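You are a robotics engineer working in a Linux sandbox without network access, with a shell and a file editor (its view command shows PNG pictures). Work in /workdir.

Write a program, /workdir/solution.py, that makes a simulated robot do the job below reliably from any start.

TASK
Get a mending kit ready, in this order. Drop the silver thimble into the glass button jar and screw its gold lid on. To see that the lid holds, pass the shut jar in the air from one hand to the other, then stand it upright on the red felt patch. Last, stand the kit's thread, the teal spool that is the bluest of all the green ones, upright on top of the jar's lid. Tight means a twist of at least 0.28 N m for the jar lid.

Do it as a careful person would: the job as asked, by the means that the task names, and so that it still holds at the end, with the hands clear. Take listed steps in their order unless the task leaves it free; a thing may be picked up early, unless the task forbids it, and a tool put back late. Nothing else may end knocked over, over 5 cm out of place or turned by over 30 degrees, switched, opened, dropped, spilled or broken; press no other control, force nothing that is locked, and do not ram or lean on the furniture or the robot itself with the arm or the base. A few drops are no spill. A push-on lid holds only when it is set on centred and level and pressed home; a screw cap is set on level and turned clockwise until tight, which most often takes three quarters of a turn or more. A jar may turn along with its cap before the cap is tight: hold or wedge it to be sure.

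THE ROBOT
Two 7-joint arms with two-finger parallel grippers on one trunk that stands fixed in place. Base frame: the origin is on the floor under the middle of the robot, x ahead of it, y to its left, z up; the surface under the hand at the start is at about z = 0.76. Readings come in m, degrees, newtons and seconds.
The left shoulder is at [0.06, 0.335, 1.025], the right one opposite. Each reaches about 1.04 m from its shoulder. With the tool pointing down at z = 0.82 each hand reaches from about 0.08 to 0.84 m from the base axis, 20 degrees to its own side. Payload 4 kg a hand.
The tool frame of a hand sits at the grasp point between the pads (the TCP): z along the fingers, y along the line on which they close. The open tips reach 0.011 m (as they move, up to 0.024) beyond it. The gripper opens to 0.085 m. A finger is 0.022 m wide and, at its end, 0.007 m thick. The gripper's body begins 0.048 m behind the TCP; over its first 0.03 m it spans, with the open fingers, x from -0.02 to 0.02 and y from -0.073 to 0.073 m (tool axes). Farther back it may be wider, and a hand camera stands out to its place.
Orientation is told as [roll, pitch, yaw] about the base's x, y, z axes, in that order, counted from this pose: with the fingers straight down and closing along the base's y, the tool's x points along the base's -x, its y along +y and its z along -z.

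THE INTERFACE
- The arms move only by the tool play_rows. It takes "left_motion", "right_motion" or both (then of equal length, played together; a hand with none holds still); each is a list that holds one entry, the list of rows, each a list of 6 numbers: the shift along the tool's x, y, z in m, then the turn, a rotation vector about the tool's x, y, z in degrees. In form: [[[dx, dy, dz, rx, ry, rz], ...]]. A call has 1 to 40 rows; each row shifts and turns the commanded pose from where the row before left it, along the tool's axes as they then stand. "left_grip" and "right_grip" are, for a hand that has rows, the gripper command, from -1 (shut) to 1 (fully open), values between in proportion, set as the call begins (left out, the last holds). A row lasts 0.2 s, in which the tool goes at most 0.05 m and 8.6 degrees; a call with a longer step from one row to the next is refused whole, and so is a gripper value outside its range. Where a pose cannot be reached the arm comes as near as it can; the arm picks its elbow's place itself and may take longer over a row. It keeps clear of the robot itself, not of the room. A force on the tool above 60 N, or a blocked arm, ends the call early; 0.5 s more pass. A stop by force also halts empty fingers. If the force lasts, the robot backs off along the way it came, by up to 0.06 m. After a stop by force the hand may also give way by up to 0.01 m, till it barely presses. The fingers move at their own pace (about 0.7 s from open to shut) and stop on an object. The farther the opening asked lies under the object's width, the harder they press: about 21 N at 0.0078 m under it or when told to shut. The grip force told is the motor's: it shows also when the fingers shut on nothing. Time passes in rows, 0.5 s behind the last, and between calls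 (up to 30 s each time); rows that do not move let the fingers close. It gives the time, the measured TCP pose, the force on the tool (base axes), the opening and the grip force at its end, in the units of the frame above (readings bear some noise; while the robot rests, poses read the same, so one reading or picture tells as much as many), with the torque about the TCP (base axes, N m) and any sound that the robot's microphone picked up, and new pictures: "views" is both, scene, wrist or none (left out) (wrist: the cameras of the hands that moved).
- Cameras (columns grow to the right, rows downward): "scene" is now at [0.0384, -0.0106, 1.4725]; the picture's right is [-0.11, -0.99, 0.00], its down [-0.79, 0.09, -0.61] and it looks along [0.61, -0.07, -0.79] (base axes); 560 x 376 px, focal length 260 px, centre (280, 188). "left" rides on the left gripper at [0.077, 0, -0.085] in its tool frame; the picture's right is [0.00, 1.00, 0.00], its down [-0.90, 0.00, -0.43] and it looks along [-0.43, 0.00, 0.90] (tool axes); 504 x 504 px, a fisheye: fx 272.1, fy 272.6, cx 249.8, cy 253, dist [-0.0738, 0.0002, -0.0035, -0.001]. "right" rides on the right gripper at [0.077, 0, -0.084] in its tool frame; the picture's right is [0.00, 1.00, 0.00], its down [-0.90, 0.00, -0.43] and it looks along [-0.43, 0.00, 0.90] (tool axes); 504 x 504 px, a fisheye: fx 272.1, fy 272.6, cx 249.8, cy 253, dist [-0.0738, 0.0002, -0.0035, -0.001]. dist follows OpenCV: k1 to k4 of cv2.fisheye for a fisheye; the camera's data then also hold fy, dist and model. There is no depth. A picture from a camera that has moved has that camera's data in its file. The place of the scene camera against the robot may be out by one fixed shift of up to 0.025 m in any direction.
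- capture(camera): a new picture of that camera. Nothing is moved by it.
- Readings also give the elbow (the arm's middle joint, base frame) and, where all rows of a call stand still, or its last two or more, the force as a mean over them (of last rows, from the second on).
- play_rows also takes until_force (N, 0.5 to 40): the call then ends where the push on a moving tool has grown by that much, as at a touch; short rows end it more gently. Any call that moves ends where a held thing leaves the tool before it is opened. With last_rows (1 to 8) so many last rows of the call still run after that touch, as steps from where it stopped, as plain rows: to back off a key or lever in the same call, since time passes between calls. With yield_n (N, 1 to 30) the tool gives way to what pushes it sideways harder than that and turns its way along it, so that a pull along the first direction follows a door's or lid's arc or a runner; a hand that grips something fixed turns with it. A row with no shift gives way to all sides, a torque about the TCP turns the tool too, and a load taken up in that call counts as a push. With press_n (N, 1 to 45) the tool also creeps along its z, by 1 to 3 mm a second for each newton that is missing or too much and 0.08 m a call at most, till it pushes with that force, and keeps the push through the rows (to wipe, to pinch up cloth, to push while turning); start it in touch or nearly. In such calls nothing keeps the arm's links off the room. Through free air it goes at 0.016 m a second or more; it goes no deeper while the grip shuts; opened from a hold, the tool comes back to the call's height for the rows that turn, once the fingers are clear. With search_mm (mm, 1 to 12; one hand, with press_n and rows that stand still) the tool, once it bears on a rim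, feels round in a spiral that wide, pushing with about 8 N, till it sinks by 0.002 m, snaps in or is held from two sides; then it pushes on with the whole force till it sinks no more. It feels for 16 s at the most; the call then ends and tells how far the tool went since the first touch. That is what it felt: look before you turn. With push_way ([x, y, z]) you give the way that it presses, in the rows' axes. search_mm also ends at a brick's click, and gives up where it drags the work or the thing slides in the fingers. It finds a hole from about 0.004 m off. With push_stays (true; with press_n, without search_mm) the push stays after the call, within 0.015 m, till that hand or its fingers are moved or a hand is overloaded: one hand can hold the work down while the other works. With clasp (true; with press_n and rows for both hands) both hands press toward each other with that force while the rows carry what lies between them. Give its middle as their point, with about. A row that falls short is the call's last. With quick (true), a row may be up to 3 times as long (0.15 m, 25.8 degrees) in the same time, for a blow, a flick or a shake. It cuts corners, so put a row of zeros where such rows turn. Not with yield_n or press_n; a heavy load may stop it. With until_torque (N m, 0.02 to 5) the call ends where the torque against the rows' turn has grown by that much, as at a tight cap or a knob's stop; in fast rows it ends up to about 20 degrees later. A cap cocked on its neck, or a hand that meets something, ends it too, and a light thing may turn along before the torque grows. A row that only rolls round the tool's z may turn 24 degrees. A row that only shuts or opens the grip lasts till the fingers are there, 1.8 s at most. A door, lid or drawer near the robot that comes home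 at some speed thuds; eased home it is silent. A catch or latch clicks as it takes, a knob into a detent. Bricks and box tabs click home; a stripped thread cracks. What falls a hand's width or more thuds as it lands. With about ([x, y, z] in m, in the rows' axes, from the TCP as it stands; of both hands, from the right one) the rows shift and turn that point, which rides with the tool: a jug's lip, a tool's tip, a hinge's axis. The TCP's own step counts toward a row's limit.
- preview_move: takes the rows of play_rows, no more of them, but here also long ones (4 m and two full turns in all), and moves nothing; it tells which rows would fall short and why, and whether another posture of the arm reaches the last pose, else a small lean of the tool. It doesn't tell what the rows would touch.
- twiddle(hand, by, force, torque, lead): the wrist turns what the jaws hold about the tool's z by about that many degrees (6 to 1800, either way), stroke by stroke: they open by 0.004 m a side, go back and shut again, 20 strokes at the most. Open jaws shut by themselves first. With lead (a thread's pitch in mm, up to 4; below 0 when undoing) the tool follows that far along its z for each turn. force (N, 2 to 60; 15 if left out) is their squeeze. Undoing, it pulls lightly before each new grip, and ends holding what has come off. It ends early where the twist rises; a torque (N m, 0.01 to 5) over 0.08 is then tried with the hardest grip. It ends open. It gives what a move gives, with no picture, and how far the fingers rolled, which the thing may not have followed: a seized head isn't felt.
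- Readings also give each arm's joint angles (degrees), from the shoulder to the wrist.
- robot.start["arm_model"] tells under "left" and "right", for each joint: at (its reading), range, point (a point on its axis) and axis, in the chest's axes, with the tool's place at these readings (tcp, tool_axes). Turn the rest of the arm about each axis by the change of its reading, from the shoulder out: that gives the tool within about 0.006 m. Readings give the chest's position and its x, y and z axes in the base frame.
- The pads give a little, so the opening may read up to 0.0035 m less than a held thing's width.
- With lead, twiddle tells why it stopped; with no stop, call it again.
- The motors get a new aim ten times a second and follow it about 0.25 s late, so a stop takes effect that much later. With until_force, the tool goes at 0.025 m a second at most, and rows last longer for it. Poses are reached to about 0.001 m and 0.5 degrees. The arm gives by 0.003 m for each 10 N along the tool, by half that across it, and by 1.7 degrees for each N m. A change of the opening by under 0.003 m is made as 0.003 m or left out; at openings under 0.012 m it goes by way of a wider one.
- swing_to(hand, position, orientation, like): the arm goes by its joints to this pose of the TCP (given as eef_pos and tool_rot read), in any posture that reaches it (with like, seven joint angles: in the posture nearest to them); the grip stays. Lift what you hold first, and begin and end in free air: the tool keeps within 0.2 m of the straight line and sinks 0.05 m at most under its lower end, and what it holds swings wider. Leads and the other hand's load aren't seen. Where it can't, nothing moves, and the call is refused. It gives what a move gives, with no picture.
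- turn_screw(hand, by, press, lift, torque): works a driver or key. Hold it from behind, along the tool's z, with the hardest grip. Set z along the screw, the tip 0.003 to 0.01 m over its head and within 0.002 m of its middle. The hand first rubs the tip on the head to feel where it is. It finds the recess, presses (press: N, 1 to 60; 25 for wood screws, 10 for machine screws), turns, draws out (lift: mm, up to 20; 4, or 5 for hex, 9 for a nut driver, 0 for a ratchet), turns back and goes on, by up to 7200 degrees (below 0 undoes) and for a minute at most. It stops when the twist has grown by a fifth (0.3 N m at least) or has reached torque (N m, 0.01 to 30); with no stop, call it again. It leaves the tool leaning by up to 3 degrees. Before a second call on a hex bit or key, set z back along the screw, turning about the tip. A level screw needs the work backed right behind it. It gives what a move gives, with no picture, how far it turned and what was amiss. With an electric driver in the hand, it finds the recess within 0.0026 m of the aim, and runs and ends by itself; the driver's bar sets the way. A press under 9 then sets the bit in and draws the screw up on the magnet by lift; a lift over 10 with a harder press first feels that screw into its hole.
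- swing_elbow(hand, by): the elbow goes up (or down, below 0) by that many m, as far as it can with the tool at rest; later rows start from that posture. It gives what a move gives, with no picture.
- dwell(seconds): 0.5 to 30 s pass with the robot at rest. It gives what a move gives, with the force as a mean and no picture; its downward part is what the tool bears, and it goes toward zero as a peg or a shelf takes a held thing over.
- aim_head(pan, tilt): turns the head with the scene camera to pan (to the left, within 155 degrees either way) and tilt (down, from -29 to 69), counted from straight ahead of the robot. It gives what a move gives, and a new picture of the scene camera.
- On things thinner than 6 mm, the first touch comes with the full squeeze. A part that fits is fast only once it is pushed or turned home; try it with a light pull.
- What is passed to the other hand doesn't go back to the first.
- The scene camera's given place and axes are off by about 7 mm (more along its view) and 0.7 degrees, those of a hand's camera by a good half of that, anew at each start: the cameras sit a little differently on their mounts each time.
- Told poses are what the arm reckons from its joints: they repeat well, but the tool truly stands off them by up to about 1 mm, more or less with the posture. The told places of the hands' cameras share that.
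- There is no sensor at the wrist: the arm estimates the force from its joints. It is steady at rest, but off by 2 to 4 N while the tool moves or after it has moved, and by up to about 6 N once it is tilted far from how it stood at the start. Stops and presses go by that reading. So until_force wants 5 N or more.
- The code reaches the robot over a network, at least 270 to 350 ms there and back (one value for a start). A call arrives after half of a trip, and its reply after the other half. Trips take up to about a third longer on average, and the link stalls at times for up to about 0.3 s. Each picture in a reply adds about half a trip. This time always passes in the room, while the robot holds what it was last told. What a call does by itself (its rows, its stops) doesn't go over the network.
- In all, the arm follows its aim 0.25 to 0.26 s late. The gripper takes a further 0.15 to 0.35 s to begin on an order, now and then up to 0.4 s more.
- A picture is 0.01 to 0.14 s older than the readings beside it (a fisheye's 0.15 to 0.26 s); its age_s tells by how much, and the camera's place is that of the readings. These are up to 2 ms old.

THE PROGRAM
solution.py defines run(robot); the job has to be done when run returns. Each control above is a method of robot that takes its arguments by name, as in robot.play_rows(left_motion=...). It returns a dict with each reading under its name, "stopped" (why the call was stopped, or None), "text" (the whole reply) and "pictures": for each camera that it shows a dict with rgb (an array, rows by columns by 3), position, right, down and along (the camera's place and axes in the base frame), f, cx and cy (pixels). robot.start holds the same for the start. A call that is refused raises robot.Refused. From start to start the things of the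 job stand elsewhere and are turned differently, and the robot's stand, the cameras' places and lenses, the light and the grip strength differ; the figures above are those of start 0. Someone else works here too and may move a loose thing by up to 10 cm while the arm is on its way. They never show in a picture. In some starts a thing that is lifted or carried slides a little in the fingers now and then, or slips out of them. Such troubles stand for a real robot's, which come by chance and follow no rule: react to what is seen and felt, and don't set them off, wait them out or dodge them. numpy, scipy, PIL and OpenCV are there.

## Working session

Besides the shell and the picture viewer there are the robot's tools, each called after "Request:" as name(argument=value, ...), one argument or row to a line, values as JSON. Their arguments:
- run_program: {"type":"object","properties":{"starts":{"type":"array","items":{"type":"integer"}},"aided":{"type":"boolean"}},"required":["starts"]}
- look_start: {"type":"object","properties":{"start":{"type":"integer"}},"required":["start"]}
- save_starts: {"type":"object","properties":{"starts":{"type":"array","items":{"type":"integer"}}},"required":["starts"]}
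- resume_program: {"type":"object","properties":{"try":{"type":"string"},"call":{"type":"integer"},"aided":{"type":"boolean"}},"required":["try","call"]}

Start 0 reads:
time_s: 0.0
left_eef_pos: [0.4013, 0.2244, 1.144]
left_tool_rot: [0.0, 0.0, 0.0]
left_wrist_force: [0.0, 0.0, 0.0]
left_wrist_torque: [0.0, 0.0, 0.0]
left_grip_width: 0.0852
left_finger_force: 0.1
left_joint angles: [0.9, 6.7, -18.7, 81.8, 2.1, 91.9, 160.6]
left_elbow: [0.1069, 0.3351, 1.443]
right_eef_pos: [0.433, -0.1563, 1.1286]
right_tool_rot: [0.0, 0.0, -0.1]
right_wrist_force: [0.0, 0.0, 0.0]
right_wrist_torque: [0.0, 0.0, 0.0]
right_grip_width: 0.0852
right_finger_force: 0.2
right_joint angles: [-1.3, 16.8, -37.2, 75.0, 10.1, 91.5, 145.4]
right_elbow: [0.1782, -0.339, 1.429]
chest position: [-0.0, -0.0001, 1.0248]
chest axes: [[1.0, -0.0002, 0.0], [0.0002, 1.0, 0.0], [0.0, 0.0, 1.0]]
head pan, tilt: [-6.4, 52.4]
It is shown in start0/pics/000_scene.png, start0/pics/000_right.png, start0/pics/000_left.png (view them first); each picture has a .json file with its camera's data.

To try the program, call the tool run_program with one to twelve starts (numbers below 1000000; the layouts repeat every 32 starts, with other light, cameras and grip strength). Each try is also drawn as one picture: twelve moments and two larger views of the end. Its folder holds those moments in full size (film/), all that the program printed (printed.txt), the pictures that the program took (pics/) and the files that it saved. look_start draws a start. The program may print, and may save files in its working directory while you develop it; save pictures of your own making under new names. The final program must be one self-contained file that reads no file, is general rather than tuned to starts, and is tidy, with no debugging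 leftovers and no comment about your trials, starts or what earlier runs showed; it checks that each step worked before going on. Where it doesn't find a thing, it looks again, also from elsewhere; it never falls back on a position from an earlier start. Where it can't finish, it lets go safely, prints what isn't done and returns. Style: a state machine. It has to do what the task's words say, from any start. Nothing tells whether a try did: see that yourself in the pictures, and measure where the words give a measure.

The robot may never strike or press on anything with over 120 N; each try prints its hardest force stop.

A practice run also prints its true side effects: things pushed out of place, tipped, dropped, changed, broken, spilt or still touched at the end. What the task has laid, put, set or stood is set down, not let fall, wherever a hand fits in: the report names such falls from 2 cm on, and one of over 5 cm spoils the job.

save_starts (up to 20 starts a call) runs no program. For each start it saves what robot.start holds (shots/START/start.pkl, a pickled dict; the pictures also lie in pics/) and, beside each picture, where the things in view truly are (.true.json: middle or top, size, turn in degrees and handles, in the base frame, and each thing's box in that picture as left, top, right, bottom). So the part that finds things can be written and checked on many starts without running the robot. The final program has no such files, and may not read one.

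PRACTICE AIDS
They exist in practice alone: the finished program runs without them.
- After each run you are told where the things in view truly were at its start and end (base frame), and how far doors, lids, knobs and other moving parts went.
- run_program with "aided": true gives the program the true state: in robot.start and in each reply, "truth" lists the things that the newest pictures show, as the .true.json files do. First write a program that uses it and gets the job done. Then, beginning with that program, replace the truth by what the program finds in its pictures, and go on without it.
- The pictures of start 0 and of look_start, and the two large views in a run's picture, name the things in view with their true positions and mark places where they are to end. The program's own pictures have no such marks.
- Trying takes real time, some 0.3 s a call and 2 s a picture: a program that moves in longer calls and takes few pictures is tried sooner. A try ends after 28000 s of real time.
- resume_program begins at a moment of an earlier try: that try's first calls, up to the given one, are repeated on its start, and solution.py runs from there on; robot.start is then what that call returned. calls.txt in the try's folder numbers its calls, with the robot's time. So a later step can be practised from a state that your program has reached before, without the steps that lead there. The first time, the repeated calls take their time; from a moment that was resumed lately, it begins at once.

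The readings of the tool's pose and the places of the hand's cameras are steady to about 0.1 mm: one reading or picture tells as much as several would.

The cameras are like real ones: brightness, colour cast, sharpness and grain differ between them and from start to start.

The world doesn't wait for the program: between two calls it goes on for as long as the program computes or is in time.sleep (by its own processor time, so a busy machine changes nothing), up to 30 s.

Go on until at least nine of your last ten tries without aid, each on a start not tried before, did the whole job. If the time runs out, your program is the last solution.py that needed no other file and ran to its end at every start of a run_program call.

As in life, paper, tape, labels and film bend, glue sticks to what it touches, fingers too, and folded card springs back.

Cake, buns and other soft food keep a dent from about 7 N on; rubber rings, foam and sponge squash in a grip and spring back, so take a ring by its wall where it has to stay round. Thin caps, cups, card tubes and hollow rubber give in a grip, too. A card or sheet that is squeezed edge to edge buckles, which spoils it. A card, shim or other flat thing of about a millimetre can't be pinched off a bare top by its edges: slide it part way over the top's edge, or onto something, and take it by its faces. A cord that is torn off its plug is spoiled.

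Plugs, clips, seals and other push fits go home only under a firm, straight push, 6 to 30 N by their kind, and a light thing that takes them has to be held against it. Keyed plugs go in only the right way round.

```bash
cd /workdir; ls -laR . | head -50; cat start0/pics/*.json; nproc; free -g; python3 -c "import cv2, scipy, numpy; print(cv2.__version__, scipy.__version__, numpy.__version__)"; pip list 2>/dev/null
```

```text
.:
total 16
drwxr-xr-x  4 agent agent 4096 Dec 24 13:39 .
drwxr-xr-x 22 root  root  4096 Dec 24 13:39 ..
drwxr-xr-x  2 agent agent 4096 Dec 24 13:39 pics
drwxr-xr-x  3 agent agent 4096 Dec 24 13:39 start0

./pics:
total 8
drwxr-xr-x 2 agent agent 4096 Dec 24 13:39 .
drwxr-xr-x 4 agent agent 4096 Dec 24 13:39 ..

./start0:
total 12
drwxr-xr-x 3 agent agent 4096 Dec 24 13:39 .
drwxr-xr-x 4 agent agent 4096 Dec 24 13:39 ..
drwxr-xr-x 2 agent agent 4096 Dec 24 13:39 pics

./start0/pics:
total 1012
drwxr-xr-x 2 agent agent   4096 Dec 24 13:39 .
drwxr-xr-x 3 agent agent   4096 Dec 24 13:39 ..
-rw-r--r-- 1 agent agent    271 Jan  1  1970 000_left.json
-rw-r--r-- 1 agent agent 328859 Jan  1  1970 000_left.png
-rw-r--r-- 1 agent agent    275 Jan  1  1970 000_right.json
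-rw-r--r-- 1 agent agent 362638 Jan  1  1970 000_right.png
-rw-r--r-- 1 agent agent    200 Jan  1  1970 000_scene.json
-rw-r--r-- 1 agent agent 317795 Jan  1  1970 000_scene.png
{"position": [0.3249, 0.2251, 1.2273], "right": [-0.0, 1.0, -0.0005], "down": [0.9023, 0.0002, 0.4311], "along": [0.4311, -0.0005, -0.9023], "f": 272.1, "cx": 249.8, "cy": 253.0, "fy": 272.6, "dist": [-0.0738, 0.0002, -0.0035, -0.001], "model": "fisheye", "age_s": 0.204}{"position": [0.3566, -0.1565, 1.2125], "right": [0.0021, 1.0, -0.0003], "down": [0.9023, -0.0018, 0.4312], "along": [0.4312, -0.0011, -0.9023], "f": 272.1, "cx": 249.8, "cy": 253.0, "fy": 272.6, "dist": [-0.0738, 0.0002, -0.0035, -0.001], "model": "fisheye", "age_s": 0.194}{"position": [0.0384, -0.0106, 1.4725], "right": [-0.1115, -0.9938, 0.0], "down": [-0.7872, 0.0883, -0.6104], "along": [0.6066, -0.0681, -0.7921], "f": 259.6, "cx": 280.0, "cy": 188.0, "age_s": 0.125}2
               total        used        free      shared  buff/cache   available
Mem:               3           0           3           0           0           3
Swap:              0           0           0
4.12.0 1.16.1 2.3.5
```

View /workdir/start0/pics/000_scene.png

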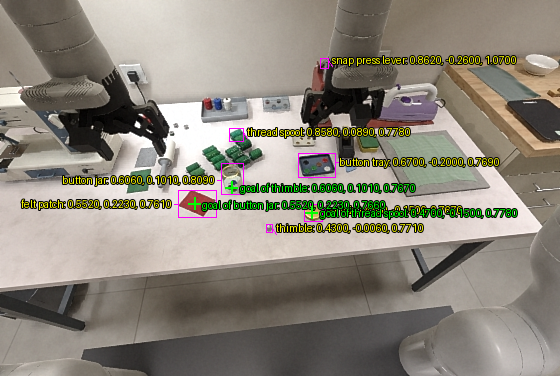

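View /workdir/start0/pics/000_right.png

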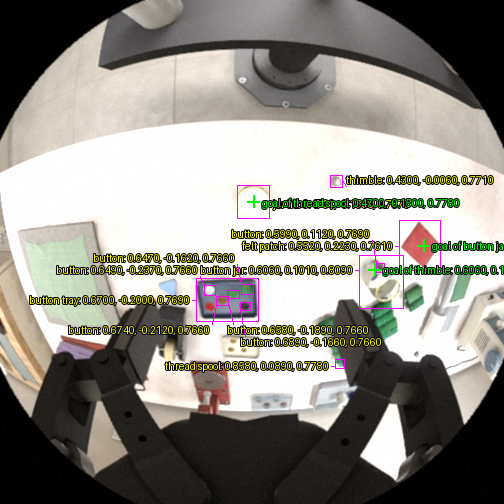

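View /workdir/start0/pics/000_left.png

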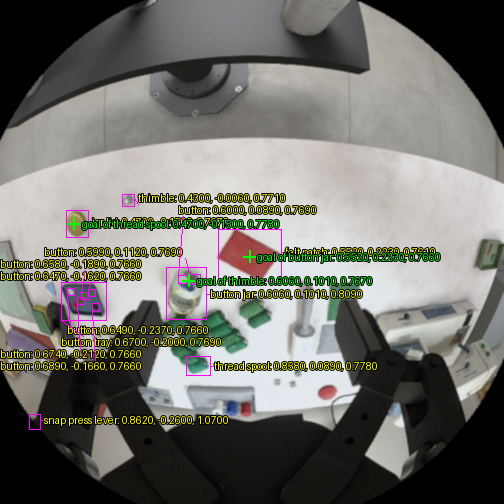

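Request:
save_starts(
  starts=[0,1,2,3,4,5,6,7,8,9,10,11,12,13,14,15,16,17,18,19],
)

```text
shots/0: start.pkl, pics/000_scene.true.json, pics/000_right.true.json, pics/000_left.true.json
shots/1: start.pkl, pics/000_scene.true.json, pics/000_right.true.json, pics/000_left.true.json
shots/2: start.pkl, pics/000_scene.true.json, pics/000_right.true.json, pics/000_left.true.json
shots/3: start.pkl, pics/000_scene.true.json, pics/000_right.true.json, pics/000_left.true.json
shots/4: start.pkl, pics/000_scene.true.json, pics/000_right.true.json, pics/000_left.true.json
shots/5: start.pkl, pics/000_scene.true.json, pics/000_right.true.json, pics/000_left.true.json
shots/6: start.pkl, pics/000_scene.true.json, pics/000_right.true.json, pics/000_left.true.json
shots/7: start.pkl, pics/000_scene.true.json, pics/000_right.true.json, pics/000_left.true.json
shots/8: start.pkl, pics/000_scene.true.json, pics/000_right.true.json, pics/000_left.true.json
shots/9: start.pkl, pics/000_scene.true.json, pics/000_right.true.json, pics/000_left.true.json
shots/10: start.pkl, pics/000_scene.true.json, pics/000_right.true.json, pics/000_left.true.json
shots/11: start.pkl, pics/000_scene.true.json, pics/000_right.true.json, pics/000_left.true.json
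shots/12: start.pkl, pics/000_scene.true.json, pics/000_right.true.json, pics/000_left.true.json
shots/13: start.pkl, pics/000_scene.true.json, pics/000_right.true.json, pics/000_left.true.json
shots/14: start.pkl, pics/000_scene.true.json, pics/000_right.true.json, pics/000_left.true.json
shots/15: start.pkl, pics/000_scene.true.json, pics/000_right.true.json, pics/000_left.true.json
shots/16: start.pkl, pics/000_scene.true.json, pics/000_right.true.json, pics/000_left.true.json
shots/17: start.pkl, pics/000_scene.true.json, pics/000_right.true.json, pics/000_left.true.json
shots/18: start.pkl, pics/000_scene.true.json, pics/000_right.true.json, pics/000_left.true.json
shots/19: start.pkl, pics/000_scene.true.json, pics/000_right.true.json, pics/000_left.true.json
```

Request:
look_start(
  start=1,
)

```text
time_s: 0.0
left_eef_pos: [0.3604, 0.1079, 1.1577]
left_tool_rot: [0.0, 0.0, 0.0]
left_wrist_force: [0.0, 0.0, 0.0]
left_wrist_torque: [0.0, 0.0, 0.0]
left_grip_width: 0.0851
left_finger_force: 0.1
left_joint angles: [30.5, 8.5, -7.1, 76.8, 1.1, 94.8, 142.6]
left_elbow: [0.116, 0.303, 1.4408]
right_eef_pos: [0.4081, -0.2113, 1.142]
right_tool_rot: [-0.2, 0.0, -0.1]
right_wrist_force: [0.0, 0.0, 0.0]
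right_wrist_torque: [0.0, 0.0, 0.0]
right_grip_width: 0.0851
right_finger_force: 0.0
right_joint angles: [-30.3, 16.9, -67.7, 79.5, 15.9, 93.9, 144.5]
right_elbow: [0.1561, -0.397, 1.429]
chest position: [0.0, 0.0001, 1.0246]
chest axes: [[1.0, -0.0002, 0.0], [0.0002, 1.0, 0.0], [0.0, 0.0, 1.0]]
head pan, tilt: [8.7, 57.6]
pictures: runs/002_start1/pics/000_scene.png, runs/002_start1/pics/000_right.png, runs/002_start1/pics/000_left.png
```

```bash
cd /workdir; ls -R shots/0 runs; cat shots/0/pics/*.true.json; python3 -c "
import pickle
d=pickle.load(open('shots/0/start.pkl','rb'))
for k,v in d.items():
    if k=='pictures':
        for c,p in v.items(): print(c,{a:(b if a!='rgb' else b.shape) for a,b in p.items()})
    else: print(k,repr(v))
"
```

```text
runs:
002_start1

runs/002_start1:
pics

runs/002_start1/pics:
000_left.json
000_left.png
000_right.json
000_right.png
000_scene.json
000_scene.png

shots/0:
pics
start.pkl

shots/0/pics:
000_left.json
000_left.png
000_left.true.json
000_right.json
000_right.png
000_right.true.json
000_scene.json
000_scene.png
000_scene.true.json
{"time_s": 0.0, "things": [{"name": "thimble", "centre": [0.43, -0.006, 0.771], "size": [0.019, 0.019, 0.022], "yaw": 147.0, "tilt": 0, "foot_top_z": [0.76, 0.782], "box": [122, 194, 134, 206]}, {"name": "button jar", "centre": [0.606, 0.101, 0.809], "size": [0.064, 0.064, 0.098], "yaw": 63.0, "tilt": 0, "foot_top_z": [0.76, 0.858], "box": [166, 267, 206, 319]}, {"name": "felt patch", "centre": [0.552, 0.223, 0.761], "size": [0.073, 0.101, 0.003], "yaw": -32.0, "tilt": 0, "foot_top_z": [0.76, 0.763], "box": [218, 229, 281, 281]}, {"name": "thread spool", "centre": [0.858, 0.089, 0.778], "size": [0.035, 0.035, 0.056], "yaw": 31.0, "tilt": 90, "foot_top_z": [0.76, 0.795], "box": [186, 356, 210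, 375]}, {"name": "jar lid", "centre": [0.47, -0.15, 0.767], "size": [0.054, 0.054, 0.015], "yaw": -90.0, "tilt": 0, "foot_top_z": [0.76, 0.775], "box": [66, 210, 88, 237]}, {"name": "button", "centre": [0.647, -0.162, 0.766], "size": [0.022, 0.021, 0.004], "yaw": -90.0, "tilt": 0, "foot_top_z": [0.764, 0.768], "box": [88, 289, 95, 296]}, {"name": "button", "centre": [0.658, -0.189, 0.766], "size": [0.022, 0.021, 0.004], "yaw": -40.0, "tilt": 0, "foot_top_z": [0.764, 0.768], "box": [81, 292, 89, 299]}, {"name": "button", "centre": [0.649, -0.237, 0.766], "size": [0.022, 0.021, 0.004], "yaw": 10.0, "tilt": 0, "foot_top_z": [0.764, 0.768], "box": [67, 288, 74, 295]}, {"name": "button tray", "centre": [0.67, -0.2, 0.769], "size": [0.12, 0.09, 0.018], "yaw": -87.0, "tilt": 0, "foot_top_z": [0.76, 0.778], "box": [61, 282, 106, 320]}, {"name": "button", "centre": [0.599, 0.112, 0.769], "size": [0.022, 0.021, 0.004], "yaw": -177.0, "tilt": 0, "foot_top_z": [0.768, 0.771], "box": [189, 274, 200, 284]}, {"name": "button", "centre": [0.674, -0.212, 0.766], "size": [0.022, 0.021, 0.004], "yaw": 110.0, "tilt": 0, "foot_top_z": [0.764, 0.768], "box": [77, 297, 84, 304]}, {"name": "button", "centre": [0.689, -0.166, 0.766], "size": [0.022, 0.021, 0.004], "yaw": 60.0, "tilt": 0, "foot_top_z": [0.764, 0.768], "box": [92, 303, 99, 311]}, {"name": "button", "centre": [0.6, 0.089, 0.769], "size": [0.022, 0.021, 0.004], "yaw": -137.0, "tilt": 0, "foot_top_z": [0.768, 0.771], "box": [178, 275, 188, 283]}, {"name": "snap press lever", "centre": [0.862, -0.26, 1.07], "handles": [[0.83, -0.26, 1.094]], "moves": "turns", "axis": [0.0, -1.0, 0.0], "pivot": [0.995, -0.26, 0.97], "now": -0.0, "shut_open": [0.0, 32.0], "box": [29, 414, 40, 429]}]}{"time_s": 0.0, "things": [{"name": "thimble", "centre":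 [0.43, -0.006, 0.771], "size": [0.019, 0.019, 0.022], "yaw": 147.0, "tilt": 0, "foot_top_z": [0.76, 0.782], "box": [330, 175, 342, 187]}, {"name": "button jar", "centre": [0.606, 0.101, 0.809], "size": [0.064, 0.064, 0.098], "yaw": 63.0, "tilt": 0, "foot_top_z": [0.76, 0.858], "box": [359, 255, 403, 308]}, {"name": "felt patch", "centre": [0.552, 0.223, 0.761], "size": [0.073, 0.101, 0.003], "yaw": -32.0, "tilt": 0, "foot_top_z": [0.76, 0.763], "box": [399, 220, 440, 270]}, {"name": "thread spool", "centre": [0.858, 0.089, 0.778], "size": [0.035, 0.035, 0.056], "yaw": 31.0, "tilt": 90, "foot_top_z": [0.76, 0.795], "box": [335, 359, 344, 368]}, {"name": "jar lid", "centre": [0.47, -0.15, 0.767], "size": [0.054, 0.054, 0.015], "yaw": -90.0, "tilt": 0, "foot_top_z": [0.76, 0.775], "box": [237, 185, 269, 218]}, {"name": "button", "centre": [0.647, -0.162, 0.766], "size": [0.022, 0.021, 0.004], "yaw": -90.0, "tilt": 0, "foot_top_z": [0.764, 0.768], "box": [241, 284, 253, 294]}, {"name": "button", "centre": [0.658, -0.189, 0.766], "size": [0.022, 0.021, 0.004], "yaw": -40.0, "tilt": 0, "foot_top_z": [0.764, 0.768], "box": [227, 290, 239, 298]}, {"name": "button", "centre": [0.649, -0.237, 0.766], "size": [0.022, 0.021, 0.004], "yaw": 10.0, "tilt": 0, "foot_top_z": [0.764, 0.768], "box": [204, 285, 215, 295]}, {"name": "button tray", "centre": [0.67, -0.2, 0.769], "size": [0.12, 0.09, 0.018], "yaw": -87.0, "tilt": 0, "foot_top_z": [0.76, 0.778], "box": [196, 278, 258, 321]}, {"name": "button", "centre": [0.599, 0.112, 0.769], "size": [0.022, 0.021, 0.004], "yaw": -177.0, "tilt": 0, "foot_top_z": [0.768, 0.771], "box": [376, 263, 384, 272]}, {"name": "button", "centre": [0.674, -0.212, 0.766], "size": [0.022, 0.021, 0.004], "yaw": 110.0, "tilt": 0, "foot_top_z": [0.764, 0.768],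 "box": [216, 296, 228, 305]}, {"name": "button", "centre": [0.689, -0.166, 0.766], "size": [0.022, 0.021, 0.004], "yaw": 60.0, "tilt": 0, "foot_top_z": [0.764, 0.768], "box": [240, 302, 250, 310]}, {"name": "button", "centre": [0.6, 0.089, 0.769], "size": [0.022, 0.021, 0.004], "yaw": -137.0, "tilt": 0, "foot_top_z": [0.768, 0.771]}, {"name": "snap press lever", "centre": [0.862, -0.26, 1.07], "handles": [[0.83, -0.26, 1.094]], "moves": "turns", "axis": [0.0, -1.0, 0.0], "pivot": [0.995, -0.26, 0.97], "now": -0.0, "shut_open": [0.0, 32.0]}]}{"time_s": 0.0, "things": [{"name": "thimble", "centre": [0.43, -0.006, 0.771], "size": [0.019, 0.019, 0.022], "yaw": 147.0, "tilt": 0, "foot_top_z": [0.76, 0.782], "box": [266, 224, 272, 232]}, {"name": "button jar", "centre": [0.606, 0.101, 0.809], "size": [0.064, 0.064, 0.098], "yaw": 63.0, "tilt": 0, "foot_top_z": [0.76, 0.858], "box": [221, 163, 243, 194]}, {"name": "felt patch", "centre": [0.552, 0.223, 0.761], "size": [0.073, 0.101, 0.003], "yaw": -32.0, "tilt": 0, "foot_top_z": [0.76, 0.763], "box": [178, 190, 216, 217]}, {"name": "thread spool", "centre": [0.858, 0.089, 0.778], "size": [0.035, 0.035, 0.056], "yaw": 31.0, "tilt": 90, "foot_top_z": [0.76, 0.795], "box": [229, 128, 243, 141]}, {"name": "jar lid", "centre": [0.47, -0.15, 0.767], "size": [0.054, 0.054, 0.015], "yaw": -90.0, "tilt": 0, "foot_top_z": [0.76, 0.775], "box": [304, 204, 322, 221]}, {"name": "button", "centre": [0.647, -0.162, 0.766], "size": [0.022, 0.021, 0.004], "yaw": -90.0, "tilt": 0, "foot_top_z": [0.764, 0.768]}, {"name": "button", "centre": [0.658, -0.189, 0.766], "size": [0.022, 0.021, 0.004], "yaw": -40.0, "tilt": 0, "foot_top_z": [0.764, 0.768]}, {"name": "button", "centre": [0.649, -0.237, 0.766], "size": [0.022, 0.021, 0.004], "yaw": 10.0,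 "tilt": 0, "foot_top_z": [0.764, 0.768]}, {"name": "button tray", "centre": [0.67, -0.2, 0.769], "size": [0.12, 0.09, 0.018], "yaw": -87.0, "tilt": 0, "foot_top_z": [0.76, 0.778], "box": [298, 153, 335, 177]}, {"name": "button", "centre": [0.599, 0.112, 0.769], "size": [0.022, 0.021, 0.004], "yaw": -177.0, "tilt": 0, "foot_top_z": [0.768, 0.771]}, {"name": "button", "centre": [0.674, -0.212, 0.766], "size": [0.022, 0.021, 0.004], "yaw": 110.0, "tilt": 0, "foot_top_z": [0.764, 0.768]}, {"name": "button", "centre": [0.689, -0.166, 0.766], "size": [0.022, 0.021, 0.004], "yaw": 60.0, "tilt": 0, "foot_top_z": [0.764, 0.768]}, {"name": "button", "centre": [0.6, 0.089, 0.769], "size": [0.022, 0.021, 0.004], "yaw": -137.0, "tilt": 0, "foot_top_z": [0.768, 0.771]}, {"name": "snap press lever", "centre": [0.862, -0.26, 1.07], "handles": [[0.83, -0.26, 1.094]], "moves": "turns", "axis": [0.0, -1.0, 0.0], "pivot": [0.995, -0.26, 0.97], "now": -0.0, "shut_open": [0.0, 32.0], "box": [320, 58, 328, 68]}]}stopped None
text 'time_s: 0.0\nleft_eef_pos: [0.4013, 0.2244, 1.144]\nleft_tool_rot: [0.0, 0.0, 0.0]\nleft_wrist_force: [0.0, 0.0, 0.0]\nleft_wrist_torque: [0.0, 0.0, 0.0]\nleft_grip_width: 0.0852\nleft_finger_force: 0.1\nleft_joint angles: [0.9, 6.7, -18.7, 81.8, 2.1, 91.9, 160.6]\nleft_elbow: [0.1069, 0.3351, 1.443]\nright_eef_pos: [0.433, -0.1563, 1.1286]\nright_tool_rot: [0.0, 0.0, -0.1]\nright_wrist_force: [0.0, 0.0, 0.0]\nright_wrist_torque: [0.0, 0.0, 0.0]\nright_grip_width: 0.0852\nright_finger_force: 0.2\nright_joint angles: [-1.3, 16.8, -37.2, 75.0, 10.1, 91.5, 145.4]\nright_elbow: [0.1782, -0.339, 1.429]\nchest position: [-0.0, -0.0001, 1.0248]\nchest axes: [[1.0, -0.0002, 0.0], [0.0002, 1.0, 0.0], [0.0, 0.0, 1.0]]\nhead pan, tilt: [-6.4, 52.4]'
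time_s 0.0
left_eef_pos [0.4013, 0.2244, 1.144]
left_tool_rot [0.0, 0.0, 0.0]
left_wrist_force [0.0, 0.0, 0.0]
left_wrist_torque [0.0, 0.0, 0.0]
left_grip_width 0.0852
left_finger_force 0.1
left_joint angles [0.9, 6.7, -18.7, 81.8, 2.1, 91.9, 160.6]
left_elbow [0.1069, 0.3351, 1.443]
right_eef_pos [0.433, -0.1563, 1.1286]
right_tool_rot [0.0, 0.0, -0.1]
right_wrist_force [0.0, 0.0, 0.0]
right_wrist_torque [0.0, 0.0, 0.0]
right_grip_width 0.0852
right_finger_force 0.2
right_joint angles [-1.3, 16.8, -37.2, 75.0, 10.1, 91.5, 145.4]
right_elbow [0.1782, -0.339, 1.429]
chest position [-0.0, -0.0001, 1.0248]
chest axes [[1.0, -0.0002, 0.0], [0.0002, 1.0, 0.0], [0.0, 0.0, 1.0]]
head pan, tilt [-6.4, 52.4]
scene {'position': array([ 0.0384, -0.0106,  1.4725]), 'right': array([-0.1115, -0.9938,  0.    ]), 'down': array([-0.7872,  0.0883, -0.6104]), 'along': array([ 0.6066, -0.0681, -0.7921]), 'f': 259.6, 'cx': 280.0, 'cy': 188.0, 'age_s': 0.125, 'rgb': (376, 560, 3)}
right {'position': array([ 0.3566, -0.1565,  1.2125]), 'right': array([ 2.1e-03,  1.0e+00, -3.0e-04]), 'down': array([ 0.9023, -0.0018,  0.4312]), 'along': array([ 0.4312, -0.0011, -0.9023]), 'f': 272.1, 'cx': 249.8, 'cy': 253.0, 'fy': 272.6, 'dist': array([-0.0738,  0.0002, -0.0035, -0.001 ]), 'model': 'fisheye', 'age_s': 0.194, 'rgb': (504, 504, 3)}
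left {'position': array([0.3249, 0.2251, 1.2273]), 'right': array([-0.e+00,  1.e+00, -5.e-04]), 'down': array([9.023e-01, 2.000e-04, 4.311e-01]), 'along': array([ 4.311e-01, -5.000e-04, -9.023e-01]), 'f': 272.1, 'cx': 249.8, 'cy': 253.0, 'fy': 272.6, 'dist': array([-0.0738,  0.0002, -0.0035, -0.001 ]), 'model': 'fisheye', 'age_s': 0.204, 'rgb': (504, 504, 3)}
arm_model {'left': {'at': [0.89, 6.71, -18.67, 81.75, 2.14, 91.88, 160.64], 'range': [[-175.0, 175.0], [-126.0, 126.0], [-175.0, 175.0], [2.0, 145.0], [-175.0, 175.0], [-117.0, 117.0], [-175.0, 175.0]], 'point': [[0.06, 0.33, -0.1284], [0.0601, 0.3354, 0.0], [0.0848, 0.3414, 0.2089], [0.1072, 0.335, 0.4181], [0.3016, 0.2599, 0.4252], [0.4015, 0.2246, 0.4287], [0.4014, 0.2244, 0.2613]], 'axis': [[0.0, 0.0, -1.0], [0.0155, 0.9999, 0.0], [0.1168, -0.0018, 0.9932], [0.3325, 0.9424, -0.0374], [0.9429, -0.3314, 0.033], [0.3316, 0.9434, -0.0001], [0.0001, -0.0001, -1.0]], 'slides': [False, False, False, False, False, False, False], 'tcp': [0.4014, 0.2244, 0.1192], 'tool_axes': [[-1.0, 0.0, -0.0001], [0.0, 1.0, -0.0001], [0.0001, -0.0001, -1.0]]}, 'right': {'at': [-1.34, 16.78, -37.25, 75.01, 10.07, 91.46, 145.44], 'range': [[-175.0, 175.0], [-126.0, 126.0], [-175.0, 175.0], [2.0, 145.0], [-175.0, 175.0], [-117.0, 117.0], [-175.0, 175.0]], 'point': [[0.06, -0.33, -0.1284], [0.0599, -0.3354, 0.0], [0.1204, -0.3432, 0.2014], [0.1776, -0.3394, 0.404], [0.3458, -0.2164, 0.4104], [0.433, -0.1564, 0.4132], [0.433, -0.1562, 0.2457]], 'axis': [[0.0, 0.0, 1.0], [0.0234, 0.9997, 0.0], [-0.2886, 0.0068, -0.9574], [-0.5607, 0.8094, 0.1747], [-0.8243, -0.5655, -0.0257], [-0.5657, 0.8246, -0.0001], [-0.0003, 0.0, 1.0]], 'slides': [False, False, False, False, False, False, False], 'tcp': [0.433, -0.1562, 0.1037], 'tool_axes': [[-1.0, 0.002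, -0.0003], [0.002, 1.0, 0.0001], [0.0003, 0.0, -1.0]]}}
```

View /workdir/runs/002_start1/pics/000_scene.png

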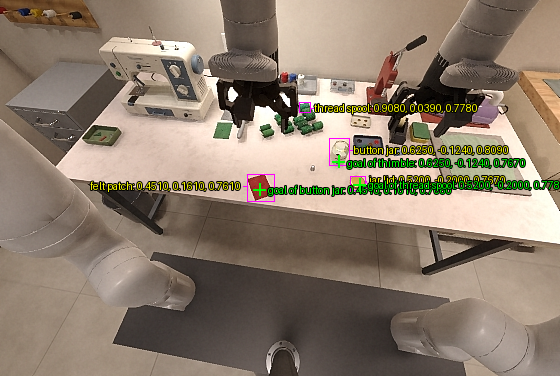

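```bash
cd /workdir; cat > tr.py <<'E'
import json,sys,glob,pickle
for s in range(32):
    th={}
    try:
        d=pickle.load(open(f'shots/{s}/start.pkl','rb'))
    except Exception: continue
    for f in glob.glob(f'shots/{s}/pics/*.true.json'):
        for t in json.load(open(f))['things']:
            if t['name'].startswith('button') and t['name']!='button jar': continue
            th[t['name']]=t
    print(s,d['left_eef_pos'],d['right_eef_pos'],d['chest position'],d['head pan, tilt'])
    for k,t in sorted(th.items()):
        if 'lever' in k: continue
        print('    ',k,t['centre'],t.get('size'),t.get('yaw'),t.get('tilt'),t.get('foot_top_z'))
E
python3 tr.py
mkdir -p v; python3 -c "
import cv2,numpy as np
ims=[cv2.imread(f'shots/{s}/pics/000_scene.png') for s in range(12)]
cv2.imwrite('v/a.png',np.vstack([np.hstack(ims[i:i+3]) for i in range(0,12,3)]))
"
```

```text
0 [0.4013, 0.2244, 1.144] [0.433, -0.1563, 1.1286] [-0.0, -0.0001, 1.0248] [-6.4, 52.4]
     button jar [0.606, 0.101, 0.809] [0.064, 0.064, 0.098] 63.0 0 [0.76, 0.858]
     felt patch [0.552, 0.223, 0.761] [0.073, 0.101, 0.003] -32.0 0 [0.76, 0.763]
     jar lid [0.47, -0.15, 0.767] [0.054, 0.054, 0.015] -90.0 0 [0.76, 0.775]
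     thimble [0.43, -0.006, 0.771] [0.019, 0.019, 0.022] 147.0 0 [0.76, 0.782]
     thread spool [0.858, 0.089, 0.778] [0.035, 0.035, 0.056] 31.0 90 [0.76, 0.795]
1 [0.3604, 0.1079, 1.1577] [0.4081, -0.2113, 1.142] [0.0, 0.0001, 1.0246] [8.7, 57.6]
     button jar [0.625, -0.124, 0.809] [0.064, 0.064, 0.098] -67.0 0 [0.76, 0.858]
     felt patch [0.451, 0.161, 0.761] [0.073, 0.101, 0.003] 119.0 0 [0.76, 0.763]
     jar lid [0.52, -0.2, 0.767] [0.054, 0.054, 0.015] -90.0 0 [0.76, 0.775]
     thimble [0.562, -0.029, 0.771] [0.019, 0.019, 0.022] -108.0 0 [0.76, 0.782]
     thread spool [0.908, 0.039, 0.778] [0.035, 0.035, 0.056] 31.0 90 [0.76, 0.795]
2 [0.41, 0.2081, 1.1567] [0.4371, -0.1427, 1.09] [-0.0001, -0.0001, 1.0247] [21.3, 49.4]
     button jar [0.624, -0.056, 0.809] [0.064, 0.064, 0.098] 145.0 0 [0.76, 0.858]
     felt patch [0.483, 0.41, 0.761] [0.073, 0.101, 0.003] -97.0 0 [0.76, 0.763]
     jar lid [0.52, -0.2, 0.767] [0.054, 0.054, 0.015] -90.0 0 [0.76, 0.775]
     thimble [0.662, 0.189, 0.771] [0.019, 0.019, 0.022] -111.0 0 [0.76, 0.782]
     thread spool [0.908, 0.039, 0.778] [0.035, 0.035, 0.056] 31.0 90 [0.76, 0.795]
3 [0.445, 0.1185, 1.1357] [0.3938, -0.2374, 1.1301] [0.0001, -0.0001, 1.0248] [-4.8, 51.3]
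     button jar [0.463, -0.137, 0.809] [0.064, 0.064, 0.098] 14.0 0 [0.76, 0.858]
     felt patch [0.42, 0.258, 0.761] [0.073, 0.101, 0.003] 176.0 0 [0.76, 0.763]
     forest green thread spool [0.701, 0.044, 0.775] [0.029, 0.029, 0.058] 33.0 90 [0.76, 0.789]
     jar lid [0.47, -0.25, 0.767] [0.054, 0.054, 0.015] -90.0 0 [0.76, 0.775]
     lint roller [0.719, 0.246, 0.785] [0.214, 0.032, 0.032] 1.0 0 [0.769, 0.801]
     moss green thread spool [0.668, 0.128, 0.775] [0.031, 0.031, 0.058] 34.0 90 [0.76, 0.791]
     thimble [0.469, 0.128, 0.771] [0.019, 0.019, 0.022] 104.0 0 [0.76, 0.782]
     thread spool [0.858, -0.011, 0.778] [0.035, 0.035, 0.056] 31.0 90 [0.76, 0.795]
4 [0.4102, 0.2084, 1.0829] [0.4257, -0.1734, 1.0697] [0.0, 0.0001, 1.0249] [19.5, 47.2]
     button jar [0.631, -0.026, 0.809] [0.064, 0.064, 0.098] 65.0 0 [0.76, 0.858]
     felt patch [0.531, 0.22, 0.761] [0.073, 0.101, 0.003] -32.0 0 [0.76, 0.763]
     jar lid [0.47, -0.15, 0.767] [0.054, 0.054, 0.015] -90.0 0 [0.76, 0.775]
     moss green thread spool [0.668, 0.228, 0.775] [0.031, 0.031, 0.058] 34.0 90 [0.76, 0.791]
     tailors chalk [0.652, -0.319, 0.763] [0.043, 0.04, 0.007] -70.0 0 [0.76, 0.767]
     thimble [0.367, 0.149, 0.771] [0.019, 0.019, 0.022] -169.0 0 [0.76, 0.782]
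     thread spool [0.858, 0.089, 0.778] [0.035, 0.035, 0.056] 31.0 90 [0.76, 0.795]
5 [0.4278, 0.1694, 1.117] [0.474, -0.2662, 1.0703] [0.0, 0.0002, 1.0247] [-0.1, 52.4]
     button jar [0.536, -0.063, 0.809] [0.064, 0.064, 0.098] 123.0 0 [0.76, 0.858]
     felt patch [0.417, 0.326, 0.761] [0.073, 0.101, 0.003] 9.0 0 [0.76, 0.763]
     jar lid [0.47, -0.25, 0.767] [0.054, 0.054, 0.015] -90.0 0 [0.76, 0.775]
     thimble [0.361, -0.054, 0.771] [0.019, 0.019, 0.022] 168.0 0 [0.76, 0.782]
     thread spool [0.858, -0.011, 0.778] [0.035, 0.035, 0.056] 31.0 90 [0.76, 0.795]
6 [0.4474, 0.3075, 1.1158] [0.4313, -0.1596, 1.1039] [-0.0, -0.0001, 1.0248] [29.4, 53.3]
     button jar [0.484, -0.038, 0.809] [0.064, 0.064, 0.098] 43.0 0 [0.76, 0.858]
     felt patch [0.456, 0.488, 0.761] [0.073, 0.101, 0.003] -38.0 0 [0.76, 0.763]
     jar lid [0.47, -0.15, 0.767] [0.054, 0.054, 0.015] -90.0 0 [0.76, 0.775]
     lint roller [0.719, 0.346, 0.785] [0.214, 0.032, 0.032] 1.0 0 [0.769, 0.801]
     moss green thread spool [0.668, 0.228, 0.775] [0.031, 0.031, 0.058] 34.0 90 [0.76, 0.791]
     thimble [0.51, 0.335, 0.771] [0.019, 0.019, 0.022] 132.0 0 [0.76, 0.782]
     thread spool [0.858, 0.089, 0.778] [0.035, 0.035, 0.056] 31.0 90 [0.76, 0.795]
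7 [0.3653, 0.0903, 1.1453] [0.4709, -0.2711, 1.0972] [-0.0001, 0.0001, 1.0248] [15.7, 52.1]
     button jar [0.385, -0.103, 0.809] [0.064, 0.064, 0.098] 170.0 0 [0.76, 0.858]
     felt patch [0.399, 0.374, 0.761] [0.073, 0.101, 0.003] -92.0 0 [0.76, 0.763]
     jar lid [0.47, -0.2, 0.767] [0.054, 0.054, 0.015] -90.0 0 [0.76, 0.775]
     tailors chalk [0.652, -0.37, 0.763] [0.043, 0.04, 0.007] -70.0 0 [0.76, 0.767]
     thimble [0.569, -0.053, 0.771] [0.019, 0.019, 0.022] -179.0 0 [0.76, 0.782]
     thread spool [0.858, 0.039, 0.778] [0.035, 0.035, 0.056] 31.0 90 [0.76, 0.795]
8 [0.4207, 0.1857, 1.113] [0.4169, -0.1935, 1.1343] [-0.0001, -0.0, 1.0249] [13.5, 57.6]
     button jar [0.442, -0.017, 0.809] [0.064, 0.064, 0.098] 48.0 0 [0.76, 0.858]
     felt patch [0.549, 0.393, 0.761] [0.073, 0.101, 0.003] -139.0 0 [0.76, 0.763]
     jar lid [0.52, -0.25, 0.767] [0.054, 0.054, 0.015] -90.0 0 [0.76, 0.775]
     thimble [0.583, -0.039, 0.771] [0.019, 0.019, 0.022] -79.0 0 [0.76, 0.782]
     thread spool [0.908, -0.011, 0.778] [0.035, 0.035, 0.056] 31.0 90 [0.76, 0.795]
9 [0.4285, 0.1683, 1.1376] [0.4171, -0.1928, 1.1173] [0.0001, -0.0001, 1.0249] [-3.5, 44.9]
     button jar [0.506, -0.038, 0.809] [0.064, 0.064, 0.098] -70.0 0 [0.76, 0.858]
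     felt patch [0.473, 0.273, 0.761] [0.073, 0.101, 0.003] 60.0 0 [0.76, 0.763]
     jar lid [0.47, -0.25, 0.767] [0.054, 0.054, 0.015] -90.0 0 [0.76, 0.775]
     lint roller [0.719, 0.246, 0.785] [0.214, 0.032, 0.032] 1.0 0 [0.769, 0.801]
     moss green thread spool [0.668, 0.128, 0.775] [0.031, 0.031, 0.058] 34.0 90 [0.76, 0.791]
     thimble [0.424, -0.16, 0.771] [0.019, 0.019, 0.022] -71.0 0 [0.76, 0.782]
     thread spool [0.858, -0.011, 0.778] [0.035, 0.035, 0.056] 31.0 90 [0.76, 0.795]
10 [0.4095, 0.2097, 1.111] [0.4399, -0.1348, 1.1392] [0.0001, 0.0, 1.025] [28.4, 60.4]
     button jar [0.362, -0.054, 0.809] [0.064, 0.064, 0.098] 153.0 0 [0.76, 0.858]
     felt patch [0.416, 0.438, 0.761] [0.073, 0.101, 0.003] 45.0 0 [0.76, 0.763]
     forest green thread spool [0.696, 0.195, 0.775] [0.031, 0.031, 0.058] 33.0 90 [0.76, 0.791]
     jar lid [0.47, -0.2, 0.767] [0.054, 0.054, 0.015] -90.0 0 [0.76, 0.775]
     lint roller [0.719, 0.296, 0.785] [0.214, 0.032, 0.032] 1.0 0 [0.769, 0.801]
     moss green thread spool [0.668, 0.178, 0.775] [0.031, 0.031, 0.058] 34.0 90 [0.76, 0.791]
     thimble [0.446, 0.046, 0.771] [0.019, 0.019, 0.022] -122.0 0 [0.76, 0.782]
     thread spool [0.858, 0.039, 0.778] [0.035, 0.035, 0.056] 31.0 90 [0.76, 0.795]
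11 [0.447, 0.1078, 1.0916] [0.4536, -0.2998, 1.0699] [-0.0, -0.0001, 1.0248] [5.9, 43.5]
     button jar [0.467, -0.118, 0.809] [0.064, 0.064, 0.098] -132.0 0 [0.76, 0.858]
     felt patch [0.555, 0.138, 0.761] [0.073, 0.101, 0.003] 68.0 0 [0.76, 0.763]
     jar lid [0.47, -0.25, 0.767] [0.054, 0.054, 0.015] -90.0 0 [0.76, 0.775]
     thimble [0.569, -0.022, 0.771] [0.019, 0.019, 0.022] -35.0 0 [0.76, 0.782]
     thread spool [0.858, -0.011, 0.778] [0.035, 0.035, 0.056] 31.0 90 [0.76, 0.795]
12 [0.4487, 0.0999, 1.1078] [0.3708, -0.2727, 1.1674] [0.0, 0.0001, 1.0248] [-27.4, 50.1]
     button jar [0.551, -0.137, 0.809] [0.064, 0.064, 0.098] 163.0 0 [0.76, 0.858]
     felt patch [0.439, 0.024, 0.761] [0.073, 0.101, 0.003] -69.0 0 [0.76, 0.763]
     forest green thread spool [0.728, 0.108, 0.775] [0.031, 0.031, 0.059] 33.0 90 [0.76, 0.791]
     jar lid [0.47, -0.2, 0.767] [0.054, 0.054, 0.015] -90.0 0 [0.76, 0.775]
     moss green thread spool [0.668, 0.178, 0.775] [0.031, 0.031, 0.058] 34.0 90 [0.76, 0.791]
     taped bottle green thread spool [0.736, 0.036, 0.777] [0.034, 0.034, 0.055] 34.0 90 [0.76, 0.793]
     thimble [0.388, -0.103, 0.771] [0.019, 0.019, 0.022] 40.0 0 [0.76, 0.782]
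     thread spool [0.858, 0.039, 0.778] [0.035, 0.035, 0.056] 31.0 90 [0.76, 0.795]
13 [0.3226, 0.5595, 1.0869] [0.4128, -0.203, 1.0761] [-0.0, 0.0002, 1.0247] [-3.6, 55.0]
     button jar [0.536, -0.081, 0.809] [0.064, 0.064, 0.098] -88.0 0 [0.76, 0.858]
     felt patch [0.553, 0.046, 0.761] [0.073, 0.101, 0.003] 54.0 0 [0.76, 0.763]
     jar lid [0.52, -0.2, 0.767] [0.054, 0.054, 0.015] -90.0 0 [0.76, 0.775]
     thimble [0.657, 0.224, 0.771] [0.019, 0.019, 0.022] -63.0 0 [0.76, 0.782]
     thread spool [0.908, 0.039, 0.778] [0.035, 0.035, 0.056] 31.0 90 [0.76, 0.795]
14 [0.4213, 0.1844, 1.1093] [0.3453, -0.1497, 1.1652] [0.0, 0.0002, 1.0247] [-4.4, 55.9]
     button jar [0.41, -0.056, 0.809] [0.064, 0.064, 0.098] -12.0 0 [0.76, 0.858]
     felt patch [0.448, 0.323, 0.761] [0.073, 0.101, 0.003] 73.0 0 [0.76, 0.763]
     forest green thread spool [0.701, 0.094, 0.775] [0.029, 0.029, 0.058] 33.0 90 [0.76, 0.789]
     jar lid [0.47, -0.2, 0.767] [0.054, 0.054, 0.015] -90.0 0 [0.76, 0.775]
     lint roller [0.719, 0.296, 0.785] [0.214, 0.032, 0.032] 1.0 0 [0.769, 0.801]
     moss green thread spool [0.668, 0.178, 0.775] [0.031, 0.031, 0.058] 34.0 90 [0.76, 0.791]
     thimble [0.542, 0.003, 0.771] [0.019, 0.019, 0.022] 161.0 0 [0.76, 0.782]
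     thread spool [0.858, 0.039, 0.778] [0.035, 0.035, 0.056] 31.0 90 [0.76, 0.795]
15 [0.4497, 0.0975, 1.1202] [0.4203, -0.1868, 1.0843] [0.0001, -0.0, 1.0248] [11.7, 55.1]
     button jar [0.477, -0.095, 0.809] [0.064, 0.064, 0.098] 120.0 0 [0.76, 0.858]
     felt patch [0.567, 0.309, 0.761] [0.073, 0.101, 0.003] -4.0 0 [0.76, 0.763]
     jar lid [0.47, -0.25, 0.767] [0.054, 0.054, 0.015] -90.0 0 [0.76, 0.775]
     moss green thread spool [0.668, 0.128, 0.775] [0.031, 0.031, 0.058] 34.0 90 [0.76, 0.791]
     thimble [0.363, -0.082, 0.771] [0.019, 0.019, 0.022] 143.0 0 [0.76, 0.782]
     thread spool [0.858, -0.011, 0.778] [0.035, 0.035, 0.056] 31.0 90 [0.76, 0.795]
16 [0.3579, 0.1156, 1.1473] [0.4332, -0.1537, 1.0785] [-0.0002, 0.0, 1.0247] [18.7, 53.6]
     button jar [0.594, -0.079, 0.809] [0.064, 0.064, 0.098] -139.0 0 [0.76, 0.858]
     felt patch [0.521, 0.463, 0.761] [0.073, 0.101, 0.003] -74.0 0 [0.76, 0.763]
     jar lid [0.52, -0.2, 0.767] [0.054, 0.054, 0.015] -90.0 0 [0.76, 0.775]
     thimble [0.46, 0.011, 0.771] [0.019, 0.019, 0.022] 160.0 0 [0.76, 0.782]
     thread spool [0.908, 0.039, 0.778] [0.035, 0.035, 0.056] 31.0 90 [0.76, 0.795]
17 [0.424, 0.1774, 1.0994] [0.4222, -0.1822, 1.0749] [-0.0001, 0.0, 1.0249] [-16.0, 58.9]
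     button jar [0.584, 0.102, 0.809] [0.064, 0.064, 0.098] 87.0 0 [0.76, 0.858]
     felt patch [0.416, 0.166, 0.761] [0.073, 0.101, 0.003] 108.0 0 [0.76, 0.763]
     jar lid [0.47, -0.25, 0.767] [0.054, 0.054, 0.015] -90.0 0 [0.76, 0.775]
     moss green thread spool [0.668, 0.128, 0.775] [0.031, 0.031, 0.058] 34.0 90 [0.76, 0.791]
     thimble [0.563, -0.185, 0.771] [0.019, 0.019, 0.022] -147.0 0 [0.76, 0.782]
     thread spool [0.858, -0.011, 0.778] [0.035, 0.035, 0.056] 31.0 90 [0.76, 0.795]
18 [0.3896, 0.2444, 1.1073] [0.3678, -0.0799, 1.1316] [0.0001, -0.0001, 1.0247] [11.6, 48.9]
     button jar [0.422, 0.116, 0.809] [0.064, 0.064, 0.098] -141.0 0 [0.76, 0.858]
     felt patch [0.396, 0.319, 0.761] [0.073, 0.101, 0.003] 83.0 0 [0.76, 0.763]
     jar lid [0.47, -0.25, 0.767] [0.054, 0.054, 0.015] -90.0 0 [0.76, 0.775]
     lint roller [0.719, 0.246, 0.785] [0.214, 0.032, 0.032] 1.0 0 [0.769, 0.801]
     moss green thread spool [0.668, 0.128, 0.775] [0.031, 0.031, 0.058] 34.0 90 [0.76, 0.791]
     thimble [0.606, -0.122, 0.771] [0.019, 0.019, 0.022] 14.0 0 [0.76, 0.782]
     thread spool [0.858, -0.011, 0.778] [0.035, 0.035, 0.056] 31.0 90 [0.76, 0.795]
19 [0.4454, 0.1139, 1.1249] [0.4545, -0.2973, 1.1102] [-0.0001, -0.0, 1.0247] [10.1, 53.8]
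     button jar [0.452, -0.05, 0.809] [0.064, 0.064, 0.098] 29.0 0 [0.76, 0.858]
     felt patch [0.409, 0.223, 0.761] [0.073, 0.101, 0.003] 14.0 0 [0.76, 0.763]
     jar lid [0.47, -0.25, 0.767] [0.054, 0.054, 0.015] -90.0 0 [0.76, 0.775]
     thimble [0.385, -0.147, 0.771] [0.019, 0.019, 0.022] 163.0 0 [0.76, 0.782]
     thread spool [0.858, -0.011, 0.778] [0.035, 0.035, 0.056] 31.0 90 [0.76, 0.795]
```

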